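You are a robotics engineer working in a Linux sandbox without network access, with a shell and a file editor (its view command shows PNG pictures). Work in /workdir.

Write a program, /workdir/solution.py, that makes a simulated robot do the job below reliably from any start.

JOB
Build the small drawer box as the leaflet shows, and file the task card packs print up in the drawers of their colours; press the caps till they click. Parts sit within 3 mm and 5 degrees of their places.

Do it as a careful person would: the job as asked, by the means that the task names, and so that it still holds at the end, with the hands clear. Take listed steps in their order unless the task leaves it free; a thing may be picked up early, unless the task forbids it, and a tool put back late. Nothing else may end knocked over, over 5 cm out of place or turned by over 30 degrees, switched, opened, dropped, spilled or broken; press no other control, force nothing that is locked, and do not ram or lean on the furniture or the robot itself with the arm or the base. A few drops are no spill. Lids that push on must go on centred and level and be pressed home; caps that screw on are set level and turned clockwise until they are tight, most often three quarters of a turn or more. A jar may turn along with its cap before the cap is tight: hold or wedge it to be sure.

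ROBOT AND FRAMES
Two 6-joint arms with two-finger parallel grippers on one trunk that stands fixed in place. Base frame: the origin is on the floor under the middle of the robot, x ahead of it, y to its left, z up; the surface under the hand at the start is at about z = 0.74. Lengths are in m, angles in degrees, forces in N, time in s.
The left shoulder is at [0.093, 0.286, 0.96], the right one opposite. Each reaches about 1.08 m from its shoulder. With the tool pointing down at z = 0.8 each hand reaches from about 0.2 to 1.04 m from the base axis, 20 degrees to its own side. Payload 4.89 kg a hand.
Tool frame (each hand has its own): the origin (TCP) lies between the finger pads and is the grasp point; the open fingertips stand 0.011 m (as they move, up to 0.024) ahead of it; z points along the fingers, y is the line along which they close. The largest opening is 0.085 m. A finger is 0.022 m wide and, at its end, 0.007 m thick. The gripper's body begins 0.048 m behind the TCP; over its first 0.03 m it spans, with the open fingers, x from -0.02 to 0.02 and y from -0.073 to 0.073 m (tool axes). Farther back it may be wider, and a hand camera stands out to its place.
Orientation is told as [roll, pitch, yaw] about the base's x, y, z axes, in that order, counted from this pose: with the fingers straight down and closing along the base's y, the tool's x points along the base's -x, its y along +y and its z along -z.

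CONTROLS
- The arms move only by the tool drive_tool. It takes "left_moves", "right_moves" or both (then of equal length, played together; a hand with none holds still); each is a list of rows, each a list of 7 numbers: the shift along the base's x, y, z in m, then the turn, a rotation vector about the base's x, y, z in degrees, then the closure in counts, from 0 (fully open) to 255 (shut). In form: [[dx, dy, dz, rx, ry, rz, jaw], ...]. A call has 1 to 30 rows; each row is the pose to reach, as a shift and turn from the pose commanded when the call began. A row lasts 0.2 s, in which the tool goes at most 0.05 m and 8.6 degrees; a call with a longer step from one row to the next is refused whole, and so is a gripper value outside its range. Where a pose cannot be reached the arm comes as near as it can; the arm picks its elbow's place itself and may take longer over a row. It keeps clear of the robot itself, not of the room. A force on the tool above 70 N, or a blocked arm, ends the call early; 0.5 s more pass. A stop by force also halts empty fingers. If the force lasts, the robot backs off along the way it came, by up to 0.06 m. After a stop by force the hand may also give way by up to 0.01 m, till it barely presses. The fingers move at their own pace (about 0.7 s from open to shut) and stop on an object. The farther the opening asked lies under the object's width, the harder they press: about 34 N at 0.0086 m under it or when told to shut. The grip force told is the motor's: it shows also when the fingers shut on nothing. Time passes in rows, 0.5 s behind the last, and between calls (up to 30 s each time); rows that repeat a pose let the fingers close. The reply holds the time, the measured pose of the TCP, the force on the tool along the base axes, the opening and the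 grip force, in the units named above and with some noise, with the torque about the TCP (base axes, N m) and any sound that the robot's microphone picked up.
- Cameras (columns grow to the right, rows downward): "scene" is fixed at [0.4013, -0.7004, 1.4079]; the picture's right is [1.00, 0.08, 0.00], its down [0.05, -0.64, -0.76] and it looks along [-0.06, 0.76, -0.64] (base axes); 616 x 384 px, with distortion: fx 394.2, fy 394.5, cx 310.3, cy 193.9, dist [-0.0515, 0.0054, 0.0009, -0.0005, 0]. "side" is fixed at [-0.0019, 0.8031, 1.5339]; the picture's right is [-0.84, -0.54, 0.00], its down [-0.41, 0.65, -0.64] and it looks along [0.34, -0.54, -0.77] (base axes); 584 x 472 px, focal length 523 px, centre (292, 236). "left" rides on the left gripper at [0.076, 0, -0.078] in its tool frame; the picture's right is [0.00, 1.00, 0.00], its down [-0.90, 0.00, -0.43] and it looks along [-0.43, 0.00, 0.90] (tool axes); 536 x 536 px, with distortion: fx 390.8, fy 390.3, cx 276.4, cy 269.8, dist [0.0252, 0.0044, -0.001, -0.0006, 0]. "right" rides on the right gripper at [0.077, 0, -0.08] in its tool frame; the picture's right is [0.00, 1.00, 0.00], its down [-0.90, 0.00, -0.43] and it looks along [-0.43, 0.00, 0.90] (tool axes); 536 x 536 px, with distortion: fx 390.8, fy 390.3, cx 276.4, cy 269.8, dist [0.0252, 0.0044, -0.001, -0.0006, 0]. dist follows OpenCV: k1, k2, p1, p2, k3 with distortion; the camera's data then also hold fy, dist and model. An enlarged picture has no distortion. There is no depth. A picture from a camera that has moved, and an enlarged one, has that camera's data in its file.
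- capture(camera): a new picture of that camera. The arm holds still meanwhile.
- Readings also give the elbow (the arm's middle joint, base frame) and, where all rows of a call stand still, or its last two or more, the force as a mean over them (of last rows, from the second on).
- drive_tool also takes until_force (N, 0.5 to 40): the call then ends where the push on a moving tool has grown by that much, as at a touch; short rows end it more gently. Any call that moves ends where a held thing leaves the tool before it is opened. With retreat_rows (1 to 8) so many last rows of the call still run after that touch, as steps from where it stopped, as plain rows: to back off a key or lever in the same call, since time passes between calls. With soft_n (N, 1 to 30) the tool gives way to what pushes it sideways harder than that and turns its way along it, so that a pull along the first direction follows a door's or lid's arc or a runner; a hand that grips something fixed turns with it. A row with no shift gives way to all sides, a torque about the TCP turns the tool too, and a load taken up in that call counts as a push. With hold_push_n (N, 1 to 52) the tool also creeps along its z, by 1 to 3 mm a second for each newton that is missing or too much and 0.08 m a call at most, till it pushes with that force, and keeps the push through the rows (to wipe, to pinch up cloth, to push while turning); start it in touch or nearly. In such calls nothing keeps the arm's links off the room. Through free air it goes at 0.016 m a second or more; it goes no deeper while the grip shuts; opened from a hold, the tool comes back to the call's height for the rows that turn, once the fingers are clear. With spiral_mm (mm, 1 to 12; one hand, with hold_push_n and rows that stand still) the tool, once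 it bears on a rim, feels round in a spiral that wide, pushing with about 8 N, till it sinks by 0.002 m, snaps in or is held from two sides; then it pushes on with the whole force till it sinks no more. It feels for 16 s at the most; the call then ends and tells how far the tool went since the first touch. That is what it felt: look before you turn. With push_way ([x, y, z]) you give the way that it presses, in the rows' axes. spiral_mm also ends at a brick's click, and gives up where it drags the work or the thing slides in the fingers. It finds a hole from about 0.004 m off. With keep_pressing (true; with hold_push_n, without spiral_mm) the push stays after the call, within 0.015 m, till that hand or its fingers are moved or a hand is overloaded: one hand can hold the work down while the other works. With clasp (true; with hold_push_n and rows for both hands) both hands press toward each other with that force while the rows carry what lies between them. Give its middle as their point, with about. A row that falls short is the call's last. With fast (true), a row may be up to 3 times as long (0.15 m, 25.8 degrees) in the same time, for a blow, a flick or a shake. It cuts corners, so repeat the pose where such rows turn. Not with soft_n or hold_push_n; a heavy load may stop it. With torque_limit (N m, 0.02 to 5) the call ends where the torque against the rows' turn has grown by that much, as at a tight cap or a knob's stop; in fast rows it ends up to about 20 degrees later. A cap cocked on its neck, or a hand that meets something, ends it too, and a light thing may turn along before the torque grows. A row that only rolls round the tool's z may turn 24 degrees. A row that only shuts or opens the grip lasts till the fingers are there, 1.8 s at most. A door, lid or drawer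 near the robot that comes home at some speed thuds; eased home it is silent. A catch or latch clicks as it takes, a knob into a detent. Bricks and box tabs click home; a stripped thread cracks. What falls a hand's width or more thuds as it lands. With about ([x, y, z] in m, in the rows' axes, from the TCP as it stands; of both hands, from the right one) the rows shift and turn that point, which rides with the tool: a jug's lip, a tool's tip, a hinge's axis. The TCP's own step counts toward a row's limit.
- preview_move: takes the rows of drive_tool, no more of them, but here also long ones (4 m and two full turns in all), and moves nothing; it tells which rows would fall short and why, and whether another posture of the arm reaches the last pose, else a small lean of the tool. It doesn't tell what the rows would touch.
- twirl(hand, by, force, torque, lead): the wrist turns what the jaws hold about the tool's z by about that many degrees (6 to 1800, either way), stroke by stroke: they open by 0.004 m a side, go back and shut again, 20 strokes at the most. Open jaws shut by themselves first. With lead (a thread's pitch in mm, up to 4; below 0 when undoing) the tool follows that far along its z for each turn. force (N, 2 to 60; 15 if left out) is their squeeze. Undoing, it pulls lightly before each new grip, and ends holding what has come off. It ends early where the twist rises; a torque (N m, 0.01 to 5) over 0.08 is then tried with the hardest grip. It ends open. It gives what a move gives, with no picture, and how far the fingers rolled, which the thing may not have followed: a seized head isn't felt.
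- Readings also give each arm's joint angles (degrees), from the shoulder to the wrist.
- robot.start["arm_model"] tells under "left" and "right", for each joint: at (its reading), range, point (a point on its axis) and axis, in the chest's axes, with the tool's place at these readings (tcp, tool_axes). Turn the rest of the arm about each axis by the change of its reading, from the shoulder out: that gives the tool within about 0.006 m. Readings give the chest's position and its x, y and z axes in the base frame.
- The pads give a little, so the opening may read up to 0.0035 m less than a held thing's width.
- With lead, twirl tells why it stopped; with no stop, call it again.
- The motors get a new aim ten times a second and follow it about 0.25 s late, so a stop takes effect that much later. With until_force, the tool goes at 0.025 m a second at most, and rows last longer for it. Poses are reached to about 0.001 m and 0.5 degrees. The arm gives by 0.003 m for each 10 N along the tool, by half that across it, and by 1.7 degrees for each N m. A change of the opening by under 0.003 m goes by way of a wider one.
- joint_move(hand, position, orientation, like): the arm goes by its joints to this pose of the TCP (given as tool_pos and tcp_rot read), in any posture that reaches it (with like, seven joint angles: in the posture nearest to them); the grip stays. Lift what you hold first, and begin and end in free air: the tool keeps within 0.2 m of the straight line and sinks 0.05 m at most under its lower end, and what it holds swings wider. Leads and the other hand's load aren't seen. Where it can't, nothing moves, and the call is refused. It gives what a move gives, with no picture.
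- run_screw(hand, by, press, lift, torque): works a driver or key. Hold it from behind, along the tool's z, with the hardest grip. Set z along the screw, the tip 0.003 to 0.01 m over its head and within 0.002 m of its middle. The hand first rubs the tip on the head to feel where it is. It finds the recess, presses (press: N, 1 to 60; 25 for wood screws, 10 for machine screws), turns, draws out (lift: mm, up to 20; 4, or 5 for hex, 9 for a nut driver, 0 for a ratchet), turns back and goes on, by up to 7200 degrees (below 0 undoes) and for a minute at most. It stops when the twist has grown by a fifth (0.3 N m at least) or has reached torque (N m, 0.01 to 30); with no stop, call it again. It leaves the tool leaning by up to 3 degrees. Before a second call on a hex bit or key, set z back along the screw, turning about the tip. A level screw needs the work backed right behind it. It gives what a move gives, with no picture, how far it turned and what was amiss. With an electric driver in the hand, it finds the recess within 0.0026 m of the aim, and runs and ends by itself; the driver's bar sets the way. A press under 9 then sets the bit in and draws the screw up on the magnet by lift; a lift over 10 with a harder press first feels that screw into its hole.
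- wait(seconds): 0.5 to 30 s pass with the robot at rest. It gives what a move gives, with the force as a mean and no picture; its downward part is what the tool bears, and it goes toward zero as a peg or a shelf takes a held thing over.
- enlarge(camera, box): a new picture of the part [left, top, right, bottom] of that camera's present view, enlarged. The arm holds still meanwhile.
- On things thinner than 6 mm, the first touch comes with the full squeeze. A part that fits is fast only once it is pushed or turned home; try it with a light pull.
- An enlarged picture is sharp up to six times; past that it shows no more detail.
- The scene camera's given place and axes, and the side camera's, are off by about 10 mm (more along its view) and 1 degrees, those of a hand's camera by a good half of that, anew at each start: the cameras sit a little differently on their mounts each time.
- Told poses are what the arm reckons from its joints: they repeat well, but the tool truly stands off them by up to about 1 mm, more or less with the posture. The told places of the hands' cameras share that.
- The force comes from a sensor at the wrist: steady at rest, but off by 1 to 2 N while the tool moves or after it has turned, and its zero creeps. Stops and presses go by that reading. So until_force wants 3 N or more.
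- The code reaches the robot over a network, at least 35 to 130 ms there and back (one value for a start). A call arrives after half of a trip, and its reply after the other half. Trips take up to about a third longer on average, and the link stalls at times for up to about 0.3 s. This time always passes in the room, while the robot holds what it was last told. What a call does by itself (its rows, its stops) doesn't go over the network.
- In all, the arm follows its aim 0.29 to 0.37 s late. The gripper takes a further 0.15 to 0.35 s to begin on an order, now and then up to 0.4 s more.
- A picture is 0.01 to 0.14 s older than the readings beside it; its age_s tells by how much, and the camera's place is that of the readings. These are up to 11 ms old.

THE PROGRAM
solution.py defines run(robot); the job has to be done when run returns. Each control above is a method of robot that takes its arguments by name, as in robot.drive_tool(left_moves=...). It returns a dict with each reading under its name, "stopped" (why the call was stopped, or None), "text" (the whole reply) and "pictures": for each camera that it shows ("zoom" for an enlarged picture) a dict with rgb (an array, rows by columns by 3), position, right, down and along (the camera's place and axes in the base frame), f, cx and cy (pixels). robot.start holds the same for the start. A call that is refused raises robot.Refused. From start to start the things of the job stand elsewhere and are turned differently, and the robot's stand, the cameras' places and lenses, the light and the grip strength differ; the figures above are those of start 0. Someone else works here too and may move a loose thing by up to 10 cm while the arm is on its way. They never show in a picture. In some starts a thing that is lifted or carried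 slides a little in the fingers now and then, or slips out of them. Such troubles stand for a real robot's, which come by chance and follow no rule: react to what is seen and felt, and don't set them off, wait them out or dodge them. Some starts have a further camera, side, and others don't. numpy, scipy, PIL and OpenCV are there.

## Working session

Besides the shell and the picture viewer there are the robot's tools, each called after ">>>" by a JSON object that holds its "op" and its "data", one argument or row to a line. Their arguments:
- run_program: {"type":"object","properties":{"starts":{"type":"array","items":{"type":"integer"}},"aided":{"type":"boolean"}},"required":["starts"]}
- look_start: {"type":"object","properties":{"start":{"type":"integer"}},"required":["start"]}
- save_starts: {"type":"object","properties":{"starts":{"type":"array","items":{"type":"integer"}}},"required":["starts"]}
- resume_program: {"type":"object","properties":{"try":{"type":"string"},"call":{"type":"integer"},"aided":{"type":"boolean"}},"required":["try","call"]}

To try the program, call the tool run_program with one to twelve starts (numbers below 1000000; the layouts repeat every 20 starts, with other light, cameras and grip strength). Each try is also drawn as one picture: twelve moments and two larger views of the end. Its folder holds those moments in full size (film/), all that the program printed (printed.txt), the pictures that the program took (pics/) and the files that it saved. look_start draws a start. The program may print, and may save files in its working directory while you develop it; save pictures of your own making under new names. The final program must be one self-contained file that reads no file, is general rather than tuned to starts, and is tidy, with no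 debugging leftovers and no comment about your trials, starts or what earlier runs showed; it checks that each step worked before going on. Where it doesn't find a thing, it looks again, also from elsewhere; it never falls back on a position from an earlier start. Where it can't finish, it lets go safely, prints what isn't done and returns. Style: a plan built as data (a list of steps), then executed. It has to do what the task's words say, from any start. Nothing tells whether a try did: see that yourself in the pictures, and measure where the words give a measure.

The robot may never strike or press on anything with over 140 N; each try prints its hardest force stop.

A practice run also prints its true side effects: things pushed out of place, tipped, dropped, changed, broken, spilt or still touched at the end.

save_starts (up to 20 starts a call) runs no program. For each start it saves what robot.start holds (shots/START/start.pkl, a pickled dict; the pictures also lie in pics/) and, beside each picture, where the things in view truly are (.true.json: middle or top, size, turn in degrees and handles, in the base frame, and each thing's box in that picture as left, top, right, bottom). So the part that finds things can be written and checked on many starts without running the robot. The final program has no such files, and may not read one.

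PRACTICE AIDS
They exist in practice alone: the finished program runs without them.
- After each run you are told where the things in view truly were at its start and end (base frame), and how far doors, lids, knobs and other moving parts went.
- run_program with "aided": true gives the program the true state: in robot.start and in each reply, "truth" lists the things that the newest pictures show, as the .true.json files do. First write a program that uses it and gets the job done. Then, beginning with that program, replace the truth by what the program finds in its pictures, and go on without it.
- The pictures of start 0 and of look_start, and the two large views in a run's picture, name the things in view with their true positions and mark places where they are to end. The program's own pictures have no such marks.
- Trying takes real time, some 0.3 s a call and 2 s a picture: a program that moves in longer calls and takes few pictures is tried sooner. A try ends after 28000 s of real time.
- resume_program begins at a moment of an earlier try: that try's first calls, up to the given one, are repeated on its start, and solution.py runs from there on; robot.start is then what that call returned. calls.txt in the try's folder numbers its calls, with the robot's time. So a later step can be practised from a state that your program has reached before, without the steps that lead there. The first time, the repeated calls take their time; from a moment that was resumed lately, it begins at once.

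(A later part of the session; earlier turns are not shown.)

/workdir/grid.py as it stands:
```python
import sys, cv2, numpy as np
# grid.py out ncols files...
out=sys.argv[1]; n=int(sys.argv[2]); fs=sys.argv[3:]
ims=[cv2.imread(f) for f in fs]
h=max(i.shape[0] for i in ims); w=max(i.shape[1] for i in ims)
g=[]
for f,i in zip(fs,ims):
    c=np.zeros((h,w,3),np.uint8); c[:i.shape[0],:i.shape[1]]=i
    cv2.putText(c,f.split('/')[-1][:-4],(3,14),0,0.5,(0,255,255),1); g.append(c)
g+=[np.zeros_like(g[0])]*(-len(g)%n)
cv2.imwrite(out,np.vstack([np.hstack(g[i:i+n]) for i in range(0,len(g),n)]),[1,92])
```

>>> {"op": "run_program", "data": {
  "starts": [0,1,2,3,4,5,6,7,8,9],
  "aided": true
}}

```text
start 0: the program ran to its end; ended at 48 s after 31 calls; force stops 0; side effects: none; picture: runs/008_start0/film.png
truly, at the start (base frame, m): drawer box frame middle [0.466, 0.11, 0.818], turned -79.0 degrees; side panel middle [0.485, -0.024, 0.81], turned -90.0 degrees; side panel middle [0.485, -0.104, 0.81], turned -90.0 degrees; back panel middle [0.485, -0.062, 0.81], turned -90.0 degrees; green card drawer middle [0.459, 0.341, 0.76], turned -52.0 degrees; green task card pack middle [0.36, -0.317, 0.752], turned -93.0 degrees; green task card pack middle [0.317, -0.106, 0.755], turned -67.0 degrees; yellow card drawer middle [0.26, 0.545, 0.76], turned 12.0 degrees; yellow task card pack middle [0.275, -0.031, 0.755], turned -92.0 degrees; yellow task card pack middle [0.37, -0.259, 0.755], turned -88.0 degrees; pink card drawer middle [0.416, 0.48, 0.76], turned -90.0 degrees; pink task card pack middle [0.248, -0.242, 0.755], turned -159.0 degrees; pink task card pack middle [0.295, 0.045, 0.752], turned 127.0 degrees; blue card drawer middle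 [0.289, 0.359, 0.76], turned 86.0 degrees; blue task card pack middle [0.243, 0.19, 0.749], turned 143.0 degrees; blue task card pack middle [0.37, -0.183, 0.755], turned -88.0 degrees
truly, at the end (base frame, m): drawer box frame middle [0.466, 0.11, 0.818], turned -79.0 degrees; side panel middle [0.485, -0.024, 0.81], turned -90.0 degrees; side panel middle [0.485, -0.104, 0.81], turned -90.0 degrees; back panel middle [0.485, -0.062, 0.81], turned -90.0 degrees; green card drawer middle [0.459, 0.341, 0.76], turned -52.0 degrees; green task card pack middle [0.36, -0.317, 0.752], turned -93.0 degrees; green task card pack middle [0.317, -0.106, 0.755], turned -67.0 degrees; yellow card drawer middle [0.26, 0.545, 0.76], turned 12.0 degrees; yellow task card pack middle [0.275, -0.031, 0.755], turned -92.0 degrees; yellow task card pack middle [0.37, -0.259, 0.755], turned -88.0 degrees; pink card drawer middle [0.416, 0.48, 0.76], turned -90.0 degrees; pink task card pack middle [0.248, -0.242, 0.755], turned -159.0 degrees; pink task card pack middle [0.295, 0.045, 0.752], turned 127.0 degrees; blue card drawer middle [0.289, 0.359, 0.76], turned 86.0 degrees; blue task card pack middle [0.243, 0.19, 0.749], turned 143.0 degrees; blue task card pack middle [0.37, -0.183, 0.755], turned -88.0 degrees

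start 1: the program ran to its end; ended at 50 s after 31 calls; force stops 0; side effects: none; picture: runs/008_start1/film.png
truly, at the start (base frame, m): drawer box frame middle [0.417, -0.002, 0.818], turned -32.0 degrees; side panel middle [0.485, -0.174, 0.81], turned -90.0 degrees; side panel middle [0.485, -0.254, 0.81], turned -90.0 degrees; back panel middle [0.485, -0.212, 0.81], turned -90.0 degrees; green card drawer middle [0.416, 0.18, 0.76], turned -90.0 degrees; green task card pack middle [0.275, -0.333, 0.755], turned -92.0 degrees; green task card pack middle [0.28, -0.551, 0.749], turned 73.0 degrees; yellow card drawer middle [0.265, 0.37, 0.76], turned 123.0 degrees; yellow task card pack middle [0.261, 0.033, 0.749], turned -21.0 degrees; yellow task card pack middle [0.228, -0.23, 0.755], turned -87.0 degrees; pink card drawer middle [0.419, 0.399, 0.76], turned -96.0 degrees; pink task card pack middle [0.388, -0.31, 0.755], turned 81.0 degrees; pink task card pack middle [0.355, -0.129, 0.753], turned 100.0 degrees; blue card drawer middle [0.291, 0.18, 0.76], turned -90.0 degrees; blue task card pack middle [0.378, -0.485, 0.752], turned 136.0 degrees; blue task card pack middle [0.242, -0.076, 0.749], turned -142.0 degrees
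truly, at the end (base frame, m): drawer box frame middle [0.417, -0.002, 0.818], turned -32.0 degrees; side panel middle [0.485, -0.174, 0.81], turned -90.0 degrees; side panel middle [0.485, -0.254, 0.81], turned -90.0 degrees; back panel middle [0.485, -0.212, 0.81], turned -90.0 degrees; green card drawer middle [0.416, 0.18, 0.76], turned -90.0 degrees; green task card pack middle [0.275, -0.333, 0.755], turned -92.0 degrees; green task card pack middle [0.28, -0.551, 0.749], turned 73.0 degrees; yellow card drawer middle [0.265, 0.37, 0.76], turned 123.0 degrees; yellow task card pack middle [0.261, 0.033, 0.749], turned -21.0 degrees; yellow task card pack middle [0.228, -0.23, 0.755], turned -87.0 degrees; pink card drawer middle [0.419, 0.399, 0.76], turned -96.0 degrees; pink task card pack middle [0.388, -0.31, 0.755], turned 81.0 degrees; pink task card pack middle [0.355, -0.129, 0.753], turned 100.0 degrees; blue card drawer middle [0.291, 0.18, 0.76], turned -90.0 degrees; blue task card pack middle [0.378, -0.485, 0.752], turned 136.0 degrees; blue task card pack middle [0.242, -0.076, 0.749], turned -142.0 degrees

start 2: the program ran to its end; ended at 50 s after 31 calls; force stops 0; side effects: none; picture: runs/008_start2/film.png
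truly, at the start (base frame, m): drawer box frame middle [0.472, 0.088, 0.818], turned -77.0 degrees; side panel middle [0.485, -0.074, 0.81], turned -90.0 degrees; side panel middle [0.485, -0.154, 0.81], turned -90.0 degrees; back panel middle [0.485, -0.112, 0.81], turned -90.0 degrees; green card drawer middle [0.416, 0.28, 0.76], turned -90.0 degrees; green task card pack middle [0.266, 0.073, 0.749], turned 122.0 degrees; green task card pack middle [0.524, -0.25, 0.755], turned 38.0 degrees; yellow card drawer middle [0.455, 0.476, 0.76], turned 94.0 degrees; yellow task card pack middle [0.302, -0.012, 0.749], turned 77.0 degrees; yellow task card pack middle [0.232, -0.434, 0.749], turned 150.0 degrees; pink card drawer middle [0.663, 0.432, 0.754], turned 174.0 degrees; pink task card pack middle [0.211, -0.274, 0.753], turned 11.0 degrees; pink task card pack middle [0.271, -0.075, 0.755], turned -87.0 degrees; blue card drawer middle [0.271, 0.237, 0.76], turned -19.0 degrees; blue task card pack middle [0.266, -0.193, 0.755], turned 83.0 degrees; blue task card pack middle [0.423, -0.239, 0.755], turned -79.0 degrees
truly, at the end (base frame, m): drawer box frame middle [0.472, 0.088, 0.818], turned -77.0 degrees; side panel middle [0.485, -0.074, 0.81], turned -90.0 degrees; side panel middle [0.485, -0.154, 0.81], turned -90.0 degrees; back panel middle [0.485, -0.112, 0.81], turned -90.0 degrees; green card drawer middle [0.416, 0.28, 0.76], turned -90.0 degrees; green task card pack middle [0.266, 0.073, 0.749], turned 122.0 degrees; green task card pack middle [0.524, -0.25, 0.755], turned 38.0 degrees; yellow card drawer middle [0.455, 0.476, 0.76], turned 94.0 degrees; yellow task card pack middle [0.302, -0.012, 0.749], turned 77.0 degrees;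 yellow task card pack middle [0.232, -0.434, 0.749], turned 150.0 degrees; pink card drawer middle [0.663, 0.432, 0.754], turned 174.0 degrees; pink task card pack middle [0.211, -0.274, 0.753], turned 11.0 degrees; pink task card pack middle [0.271, -0.075, 0.755], turned -87.0 degrees; blue card drawer middle [0.271, 0.237, 0.76], turned -19.0 degrees; blue task card pack middle [0.266, -0.193, 0.755], turned 83.0 degrees; blue task card pack middle [0.423, -0.239, 0.755], turned -79.0 degrees

start 3: the program ran to its end; ended at 50 s after 31 calls; force stops 0; side effects: none; picture: runs/008_start3/film.png
truly, at the start (base frame, m): drawer box frame middle [0.508, 0.185, 0.818], turned -108.0 degrees; side panel middle [0.585, 0.026, 0.81], turned -90.0 degrees; side panel middle [0.585, -0.054, 0.81], turned -90.0 degrees; back panel middle [0.585, -0.012, 0.81], turned -90.0 degrees; green card drawer middle [0.684, 0.568, 0.757], turned 84.0 degrees; green task card pack middle [0.35, -0.135, 0.755], turned 102.0 degrees; green task card pack middle [0.375, 0.133, 0.749], turned 91.0 degrees; yellow card drawer middle [0.373, 0.578, 0.76], turned 143.0 degrees; yellow task card pack middle [0.32, 0.041, 0.754], turned 69.0 degrees; yellow task card pack middle [0.422, -0.298, 0.749], turned 106.0 degrees; pink card drawer middle [0.533, 0.577, 0.76], turned 52.0 degrees; pink task card pack middle [0.32, -0.21, 0.754], turned -1.0 degrees; pink task card pack middle [0.481, -0.083, 0.755], turned -11.0 degrees; blue card drawer middle [0.441, 0.359, 0.76], turned 21.0 degrees; blue task card pack middle [0.367, 0.207, 0.749], turned 59.0 degrees; blue task card pack middle [0.469, -0.209, 0.755], turned 61.0 degrees
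truly, at the end (base frame, m): drawer box frame middle [0.508, 0.185, 0.818], turned -108.0 degrees; side panel middle [0.585, 0.026, 0.81], turned -90.0 degrees; side panel middle [0.585, -0.054, 0.81], turned -90.0 degrees; back panel middle [0.585, -0.012, 0.81], turned -90.0 degrees; green card drawer middle [0.684, 0.568, 0.757], turned 84.0 degrees; green task card pack middle [0.35, -0.135, 0.755], turned 102.0 degrees; green task card pack middle [0.375, 0.133, 0.749], turned 91.0 degrees; yellow card drawer middle [0.373, 0.578, 0.76], turned 143.0 degrees; yellow task card pack middle [0.32, 0.041, 0.754], turned 69.0 degrees; yellow task card pack middle [0.422, -0.298, 0.749], turned 106.0 degrees; pink card drawer middle [0.533, 0.577, 0.76], turned 52.0 degrees; pink task card pack middle [0.32, -0.21, 0.754], turned -1.0 degrees; pink task card pack middle [0.481, -0.083, 0.755], turned -11.0 degrees; blue card drawer middle [0.441, 0.359, 0.76], turned 21.0 degrees; blue task card pack middle [0.367, 0.207, 0.749], turned 59.0 degrees; blue task card pack middle [0.469, -0.209, 0.755], turned 61.0 degrees

start 4: the program ran to its end; ended at 50 s after 31 calls; force stops 0; side effects: none; picture: runs/008_start4/film.png
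truly, at the start (base frame, m): drawer box frame middle [0.461, 0.18, 0.818], turned -90.0 degrees; side panel middle [0.485, 0.026, 0.81], turned -90.0 degrees; side panel middle [0.485, -0.054, 0.81], turned -90.0 degrees; back panel middle [0.485, -0.012, 0.81], turned -90.0 degrees; green card drawer middle [0.567, 0.484, 0.758], turned -71.0 degrees; green task card pack middle [0.252, -0.161, 0.755], turned 26.0 degrees; green task card pack middle [0.451, -0.221, 0.755], turned 167.0 degrees; yellow card drawer middle [0.32, 0.516, 0.76], turned -69.0 degrees; yellow task card pack middle [0.228, 0.013, 0.755], turned -126.0 degrees; yellow task card pack middle [0.371, -0.256, 0.754], turned 15.0 degrees; pink card drawer middle [0.278, 0.236, 0.757], turned -46.0 degrees; pink task card pack middle [0.259, -0.277, 0.752], turned -122.0 degrees; pink task card pack middle [0.37, 0.019, 0.755], turned -88.0 degrees; blue card drawer middle [0.291, 0.38, 0.76], turned -90.0 degrees; blue task card pack middle [0.419, -0.12, 0.755], turned 108.0 degrees; blue task card pack middle [0.272, 0.104, 0.749], turned 137.0 degrees
truly, at the end (base frame, m): drawer box frame middle [0.461, 0.18, 0.818], turned -90.0 degrees; side panel middle [0.485, 0.026, 0.81], turned -90.0 degrees; side panel middle [0.485, -0.054, 0.81], turned -90.0 degrees; back panel middle [0.485, -0.012, 0.81], turned -90.0 degrees; green card drawer middle [0.567, 0.484, 0.758], turned -71.0 degrees; green task card pack middle [0.252, -0.161, 0.755], turned 26.0 degrees; green task card pack middle [0.451, -0.221, 0.755], turned 167.0 degrees; yellow card drawer middle [0.32, 0.516, 0.76], turned -69.0 degrees; yellow task card pack middle [0.228, 0.013, 0.755], turned -126.0 degrees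; yellow task card pack middle [0.371, -0.256, 0.754], turned 15.0 degrees; pink card drawer middle [0.278, 0.236, 0.757], turned -46.0 degrees; pink task card pack middle [0.259, -0.277, 0.752], turned -122.0 degrees; pink task card pack middle [0.37, 0.019, 0.755], turned -88.0 degrees; blue card drawer middle [0.291, 0.38, 0.76], turned -90.0 degrees; blue task card pack middle [0.419, -0.12, 0.755], turned 108.0 degrees; blue task card pack middle [0.272, 0.104, 0.749], turned 137.0 degrees

start 5: the program ran to its end; ended at 48 s after 31 calls; force stops 0; side effects: none; picture: runs/008_start5/film.png
truly, at the start (base frame, m): drawer box frame middle [0.438, 0.086, 0.818], turned -53.0 degrees; side panel middle [0.527, -0.071, 0.81], turned -86.0 degrees; side panel middle [0.533, -0.151, 0.81], turned -86.0 degrees; back panel middle [0.53, -0.109, 0.81], turned -86.0 degrees; green card drawer middle [0.466, 0.28, 0.76], turned -90.0 degrees; green task card pack middle [0.436, -0.18, 0.755], turned -148.0 degrees; green task card pack middle [0.287, 0.046, 0.749], turned -129.0 degrees; yellow card drawer middle [0.32, 0.425, 0.76], turned -173.0 degrees; yellow task card pack middle [0.348, -0.079, 0.755], turned 41.0 degrees; yellow task card pack middle [0.45, -0.309, 0.755], turned -170.0 degrees; pink card drawer middle [0.466, 0.43, 0.76], turned -90.0 degrees; pink task card pack middle [0.363, -0.27, 0.755], turned 110.0 degrees; pink task card pack middle [0.595, 0.052, 0.749], turned 3.0 degrees; blue card drawer middle [0.341, 0.28, 0.76], turned -90.0 degrees; blue task card pack middle [0.258, -0.216, 0.752], turned 11.0 degrees; blue task card pack middle [0.372, -0.389, 0.752], turned 63.0 degrees
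truly, at the end (base frame, m): drawer box frame middle [0.438, 0.086, 0.818], turned -53.0 degrees; side panel middle [0.527, -0.071, 0.81], turned -86.0 degrees; side panel middle [0.533, -0.151, 0.81], turned -86.0 degrees; back panel middle [0.53, -0.109, 0.81], turned -86.0 degrees; green card drawer middle [0.466, 0.28, 0.76], turned -90.0 degrees; green task card pack middle [0.436, -0.18, 0.755], turned -148.0 degrees; green task card pack middle [0.287, 0.046, 0.749], turned -129.0 degrees; yellow card drawer middle [0.32, 0.425, 0.76], turned -173.0 degrees; yellow task card pack middle [0.348, -0.079, 0.755], turned 41.0 degrees; yellow task card pack middle [0.45, -0.309, 0.755], turned -170.0 degrees; pink card drawer middle [0.466, 0.43, 0.76], turned -90.0 degrees; pink task card pack middle [0.363, -0.27, 0.755], turned 110.0 degrees; pink task card pack middle [0.595, 0.052, 0.749], turned 3.0 degrees; blue card drawer middle [0.341, 0.28, 0.76], turned -90.0 degrees; blue task card pack middle [0.258, -0.216, 0.752], turned 11.0 degrees; blue task card pack middle [0.372, -0.389, 0.752], turned 63.0 degrees

start 6: the program ran to its end; ended at 47 s after 31 calls; force stops 0; side effects: none; picture: runs/008_start6/film.png
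truly, at the start (base frame, m): drawer box frame middle [0.484, 0.114, 0.818], turned 106.0 degrees; side panel middle [0.535, -0.024, 0.81], turned -90.0 degrees; side panel middle [0.535, -0.104, 0.81], turned -90.0 degrees; back panel middle [0.535, -0.062, 0.81], turned -90.0 degrees; green card drawer middle [0.604, 0.462, 0.759], turned -77.0 degrees; green task card pack middle [0.291, -0.199, 0.755], turned -49.0 degrees; green task card pack middle [0.443, -0.135, 0.755], turned 90.0 degrees; yellow card drawer middle [0.339, 0.562, 0.76], turned -92.0 degrees; yellow task card pack middle [0.339, -0.103, 0.755], turned -172.0 degrees; yellow task card pack middle [0.426, -0.35, 0.749], turned -178.0 degrees; pink card drawer middle [0.466, 0.48, 0.76], turned -90.0 degrees; pink task card pack middle [0.311, -0.296, 0.755], turned 27.0 degrees; pink task card pack middle [0.311, 0.105, 0.749], turned -36.0 degrees; blue card drawer middle [0.321, 0.409, 0.76], turned -67.0 degrees; blue task card pack middle [0.276, -0.103, 0.755], turned 7.0 degrees; blue task card pack middle [0.431, -0.217, 0.755], turned 161.0 degrees
truly, at the end (base frame, m): drawer box frame middle [0.484, 0.114, 0.818], turned 106.0 degrees; side panel middle [0.535, -0.024, 0.81], turned -90.0 degrees; side panel middle [0.535, -0.104, 0.81], turned -90.0 degrees; back panel middle [0.535, -0.062, 0.81], turned -90.0 degrees; green card drawer middle [0.604, 0.462, 0.759], turned -77.0 degrees; green task card pack middle [0.291, -0.199, 0.755], turned -49.0 degrees; green task card pack middle [0.443, -0.135, 0.755], turned 90.0 degrees; yellow card drawer middle [0.339, 0.562, 0.76], turned -92.0 degrees; yellow task card pack middle [0.339, -0.103, 0.755], turned -172.0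 degrees; yellow task card pack middle [0.426, -0.35, 0.749], turned -178.0 degrees; pink card drawer middle [0.466, 0.48, 0.76], turned -90.0 degrees; pink task card pack middle [0.311, -0.296, 0.755], turned 27.0 degrees; pink task card pack middle [0.311, 0.105, 0.749], turned -36.0 degrees; blue card drawer middle [0.321, 0.409, 0.76], turned -67.0 degrees; blue task card pack middle [0.276, -0.103, 0.755], turned 7.0 degrees; blue task card pack middle [0.431, -0.217, 0.755], turned 161.0 degrees

start 7: the program ran to its end; ended at 51 s after 31 calls; force stops 0; side effects: none; picture: runs/008_start7/film.png
truly, at the start (base frame, m): drawer box frame middle [0.418, 0.149, 0.818], turned -91.0 degrees; side panel middle [0.485, -0.024, 0.81], turned -90.0 degrees; side panel middle [0.485, -0.104, 0.81], turned -90.0 degrees; back panel middle [0.485, -0.062, 0.81], turned -90.0 degrees; green card drawer middle [0.261, 0.19, 0.754], turned -91.0 degrees; green task card pack middle [0.24, -0.173, 0.755], turned 31.0 degrees; green task card pack middle [0.456, -0.392, 0.749], turned -59.0 degrees; yellow card drawer middle [0.269, 0.538, 0.76], turned 20.0 degrees; yellow task card pack middle [0.311, -0.039, 0.755], turned 35.0 degrees; yellow task card pack middle [0.298, -0.333, 0.752], turned -179.0 degrees; pink card drawer middle [0.435, 0.53, 0.76], turned -92.0 degrees; pink task card pack middle [0.221, -0.275, 0.754], turned -66.0 degrees; pink task card pack middle [0.517, -0.151, 0.755], turned -99.0 degrees; blue card drawer middle [0.254, 0.337, 0.76], turned 130.0 degrees; blue task card pack middle [0.268, 0.073, 0.749], turned 162.0 degrees; blue task card pack middle [0.389, -0.231, 0.755], turned -77.0 degrees
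truly, at the end (base frame, m): drawer box frame middle [0.418, 0.149, 0.818], turned -91.0 degrees; side panel middle [0.485, -0.024, 0.81], turned -90.0 degrees; side panel middle [0.485, -0.104, 0.81], turned -90.0 degrees; back panel middle [0.485, -0.062, 0.81], turned -90.0 degrees; green card drawer middle [0.261, 0.19, 0.754], turned -91.0 degrees; green task card pack middle [0.24, -0.173, 0.755], turned 31.0 degrees; green task card pack middle [0.456, -0.392, 0.749], turned -59.0 degrees; yellow card drawer middle [0.269, 0.538, 0.76], turned 20.0 degrees; yellow task card pack middle [0.311, -0.039, 0.755], turned 35.0 degrees; yellow task card pack middle [0.298, -0.333, 0.752], turned -179.0 degrees; pink card drawer middle [0.435, 0.53, 0.76], turned -92.0 degrees; pink task card pack middle [0.221, -0.275, 0.754], turned -66.0 degrees; pink task card pack middle [0.517, -0.151, 0.755], turned -99.0 degrees; blue card drawer middle [0.254, 0.337, 0.76], turned 130.0 degrees; blue task card pack middle [0.389, -0.231, 0.755], turned -77.0 degrees; box top middle [0.531, -0.256, 0.76], turned -176.0 degrees

start 8: the program ran to its end; ended at 48 s after 31 calls; force stops 0; side effects: none; picture: runs/008_start8/film.png
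truly, at the start (base frame, m): drawer box frame middle [0.631, 0.156, 0.818], turned 84.0 degrees; side panel middle [0.635, 0.026, 0.81], turned -90.0 degrees; side panel middle [0.635, -0.054, 0.81], turned -90.0 degrees; back panel middle [0.635, -0.012, 0.81], turned -90.0 degrees; green card drawer middle [0.566, 0.38, 0.76], turned -90.0 degrees; green task card pack middle [0.379, -0.063, 0.755], turned -84.0 degrees; green task card pack middle [0.463, 0.145, 0.749], turned 32.0 degrees; yellow card drawer middle [0.433, 0.579, 0.76], turned -113.0 degrees; yellow task card pack middle [0.483, -0.215, 0.755], turned 92.0 degrees; yellow task card pack middle [0.531, -0.054, 0.755], turned 100.0 degrees; pink card drawer middle [0.566, 0.53, 0.76], turned -90.0 degrees; pink task card pack middle [0.423, -0.341, 0.749], turned 87.0 degrees; pink task card pack middle [0.675, -0.106, 0.755], turned -107.0 degrees; blue card drawer middle [0.393, 0.426, 0.76], turned -101.0 degrees; blue task card pack middle [0.547, -0.319, 0.749], turned -81.0 degrees; blue task card pack middle [0.52, -0.133, 0.755], turned -88.0 degrees
truly, at the end (base frame, m): drawer box frame middle [0.631, 0.156, 0.818], turned 84.0 degrees; side panel middle [0.635, 0.026, 0.81], turned -90.0 degrees; side panel middle [0.635, -0.054, 0.81], turned -90.0 degrees; back panel middle [0.635, -0.012, 0.81], turned -90.0 degrees; green card drawer middle [0.566, 0.38, 0.76], turned -90.0 degrees; green task card pack middle [0.379, -0.063, 0.755], turned -84.0 degrees; green task card pack middle [0.463, 0.145, 0.749], turned 32.0 degrees; yellow card drawer middle [0.433, 0.579, 0.76], turned -113.0 degrees; yellow task card pack middle [0.483, -0.215, 0.755], turned 92.0 degrees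; yellow task card pack middle [0.531, -0.054, 0.755], turned 100.0 degrees; pink card drawer middle [0.566, 0.53, 0.76], turned -90.0 degrees; pink task card pack middle [0.423, -0.341, 0.749], turned 87.0 degrees; pink task card pack middle [0.675, -0.106, 0.755], turned -107.0 degrees; blue card drawer middle [0.393, 0.426, 0.76], turned -101.0 degrees; blue task card pack middle [0.547, -0.319, 0.749], turned -81.0 degrees; blue task card pack middle [0.52, -0.133, 0.755], turned -88.0 degrees

start 9: the program ran to its end; ended at 49 s after 31 calls; force stops 0; side effects: none; picture: runs/008_start9/film.png
truly, at the start (base frame, m): drawer box frame middle [0.575, 0.025, 0.818], turned 3.0 degrees; side panel middle [0.585, -0.124, 0.81], turned -90.0 degrees; side panel middle [0.585, -0.204, 0.81], turned -90.0 degrees; back panel middle [0.585, -0.162, 0.81], turned -90.0 degrees; green card drawer middle [0.573, 0.176, 0.76], turned 154.0 degrees; green task card pack middle [0.388, -0.058, 0.752], turned 11.0 degrees; green task card pack middle [0.47, -0.22, 0.755], turned -132.0 degrees; yellow card drawer middle [0.391, 0.38, 0.76], turned -90.0 degrees; yellow task card pack middle [0.322, -0.142, 0.755], turned -74.0 degrees; yellow task card pack middle [0.434, -0.426, 0.752], turned 115.0 degrees; pink card drawer middle [0.516, 0.38, 0.76], turned -90.0 degrees; pink task card pack middle [0.348, -0.314, 0.755], turned -116.0 degrees; pink task card pack middle [0.47, -0.131, 0.755], turned -88.0 degrees; blue card drawer middle [0.359, 0.176, 0.76], turned -172.0 degrees; blue task card pack middle [0.45, -0.333, 0.755], turned 85.0 degrees; blue task card pack middle [0.753, -0.232, 0.749], turned -150.0 degrees
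truly, at the end (base frame, m): drawer box frame middle [0.575, 0.025, 0.818], turned 3.0 degrees; side panel middle [0.585, -0.124, 0.81], turned -90.0 degrees; side panel middle [0.585, -0.204, 0.81], turned -90.0 degrees; back panel middle [0.585, -0.162, 0.81], turned -90.0 degrees; green card drawer middle [0.573, 0.176, 0.76], turned 154.0 degrees; green task card pack middle [0.388, -0.058, 0.752], turned 11.0 degrees; green task card pack middle [0.47, -0.22, 0.755], turned -132.0 degrees; yellow card drawer middle [0.391, 0.38, 0.76], turned -90.0 degrees; yellow task card pack middle [0.322, -0.142, 0.755], turned -74.0 degrees; yellow task card pack middle [0.434, -0.426, 0.752], turned 115.0 degrees; pink card drawer middle [0.516, 0.38, 0.76], turned -90.0 degrees; pink task card pack middle [0.348, -0.314, 0.755], turned -116.0 degrees; pink task card pack middle [0.47, -0.131, 0.755], turned -88.0 degrees; blue card drawer middle [0.359, 0.176, 0.76], turned -172.0 degrees; blue task card pack middle [0.45, -0.333, 0.755], turned 85.0 degrees; blue task card pack middle [0.753, -0.232, 0.749], turned -150.0 degrees
```

```bash
cd /workdir; F=(runs/008_start5/pics/*.png); python grid.py v/a.jpg 4 ${F[@]:4:12}; python -c "
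import cv2; i=cv2.imread('v/a.jpg'); cv2.imwrite('v/a.jpg',cv2.resize(i,None,fx=.7,fy=.7,interpolation=3))"
```

```text
(no output)
```

View /workdir/v/a.jpg

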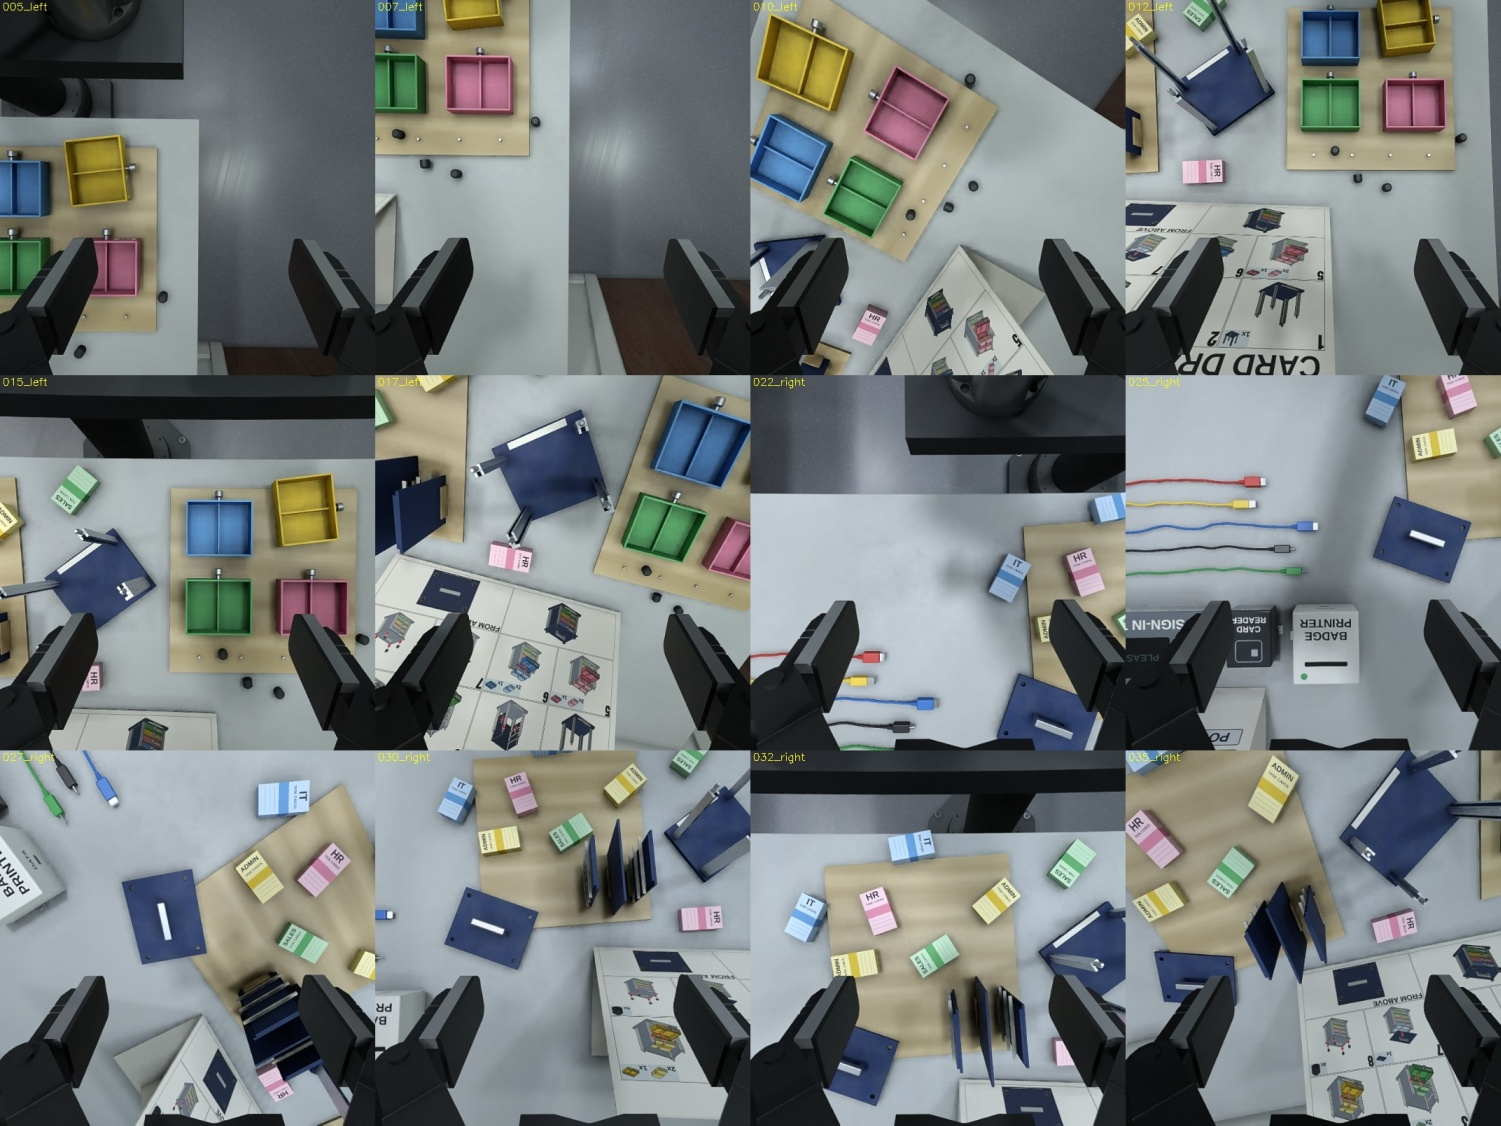

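```bash
cd /workdir; cat > fing.py <<'E'
from cal import *
import glob
seen={}
for s in range(10):
    for v in pickle.load(open(f'runs/008_start{s}/views.pkl','rb')):
        for t in (v['truth'] or []): seen.setdefault(t['name'],t)
for k,t in seen.items():
    if 'card' not in k and 'panel' not in k: print(t)
rows=[]
for d in ('4','9','13'):
    A=pickle.load(open(f'runs/007_start{d}/shots.pkl','rb'))[:26]
    row=[]
    for arm in ('left','right'):
        S=np.array([p['rgb'] for p in A if p['arm']==arm]); m=np.median(S,0).astype('u1')
        m=(255*(m/255.)**0.7).astype('u1')
        row+= [cv2.resize(m[320:450,40:160],None,fx=3,fy=3,interpolation=2),cv2.resize(m[320:450,385:505],None,fx=3,fy=3,interpolation=2)]
    rows.append(np.hstack(row))
cv2.imwrite('v/a.jpg',np.vstack(rows[:2])[:,:,::-1])
E
python fing.py
```

```text
{'name': 'drawer box frame', 'centre': [0.466, 0.11, 0.818], 'size': [0.14, 0.12, 0.156], 'yaw': -79.0, 'tilt': 0, 'foot_top_z': [0.74, 0.896]}
```

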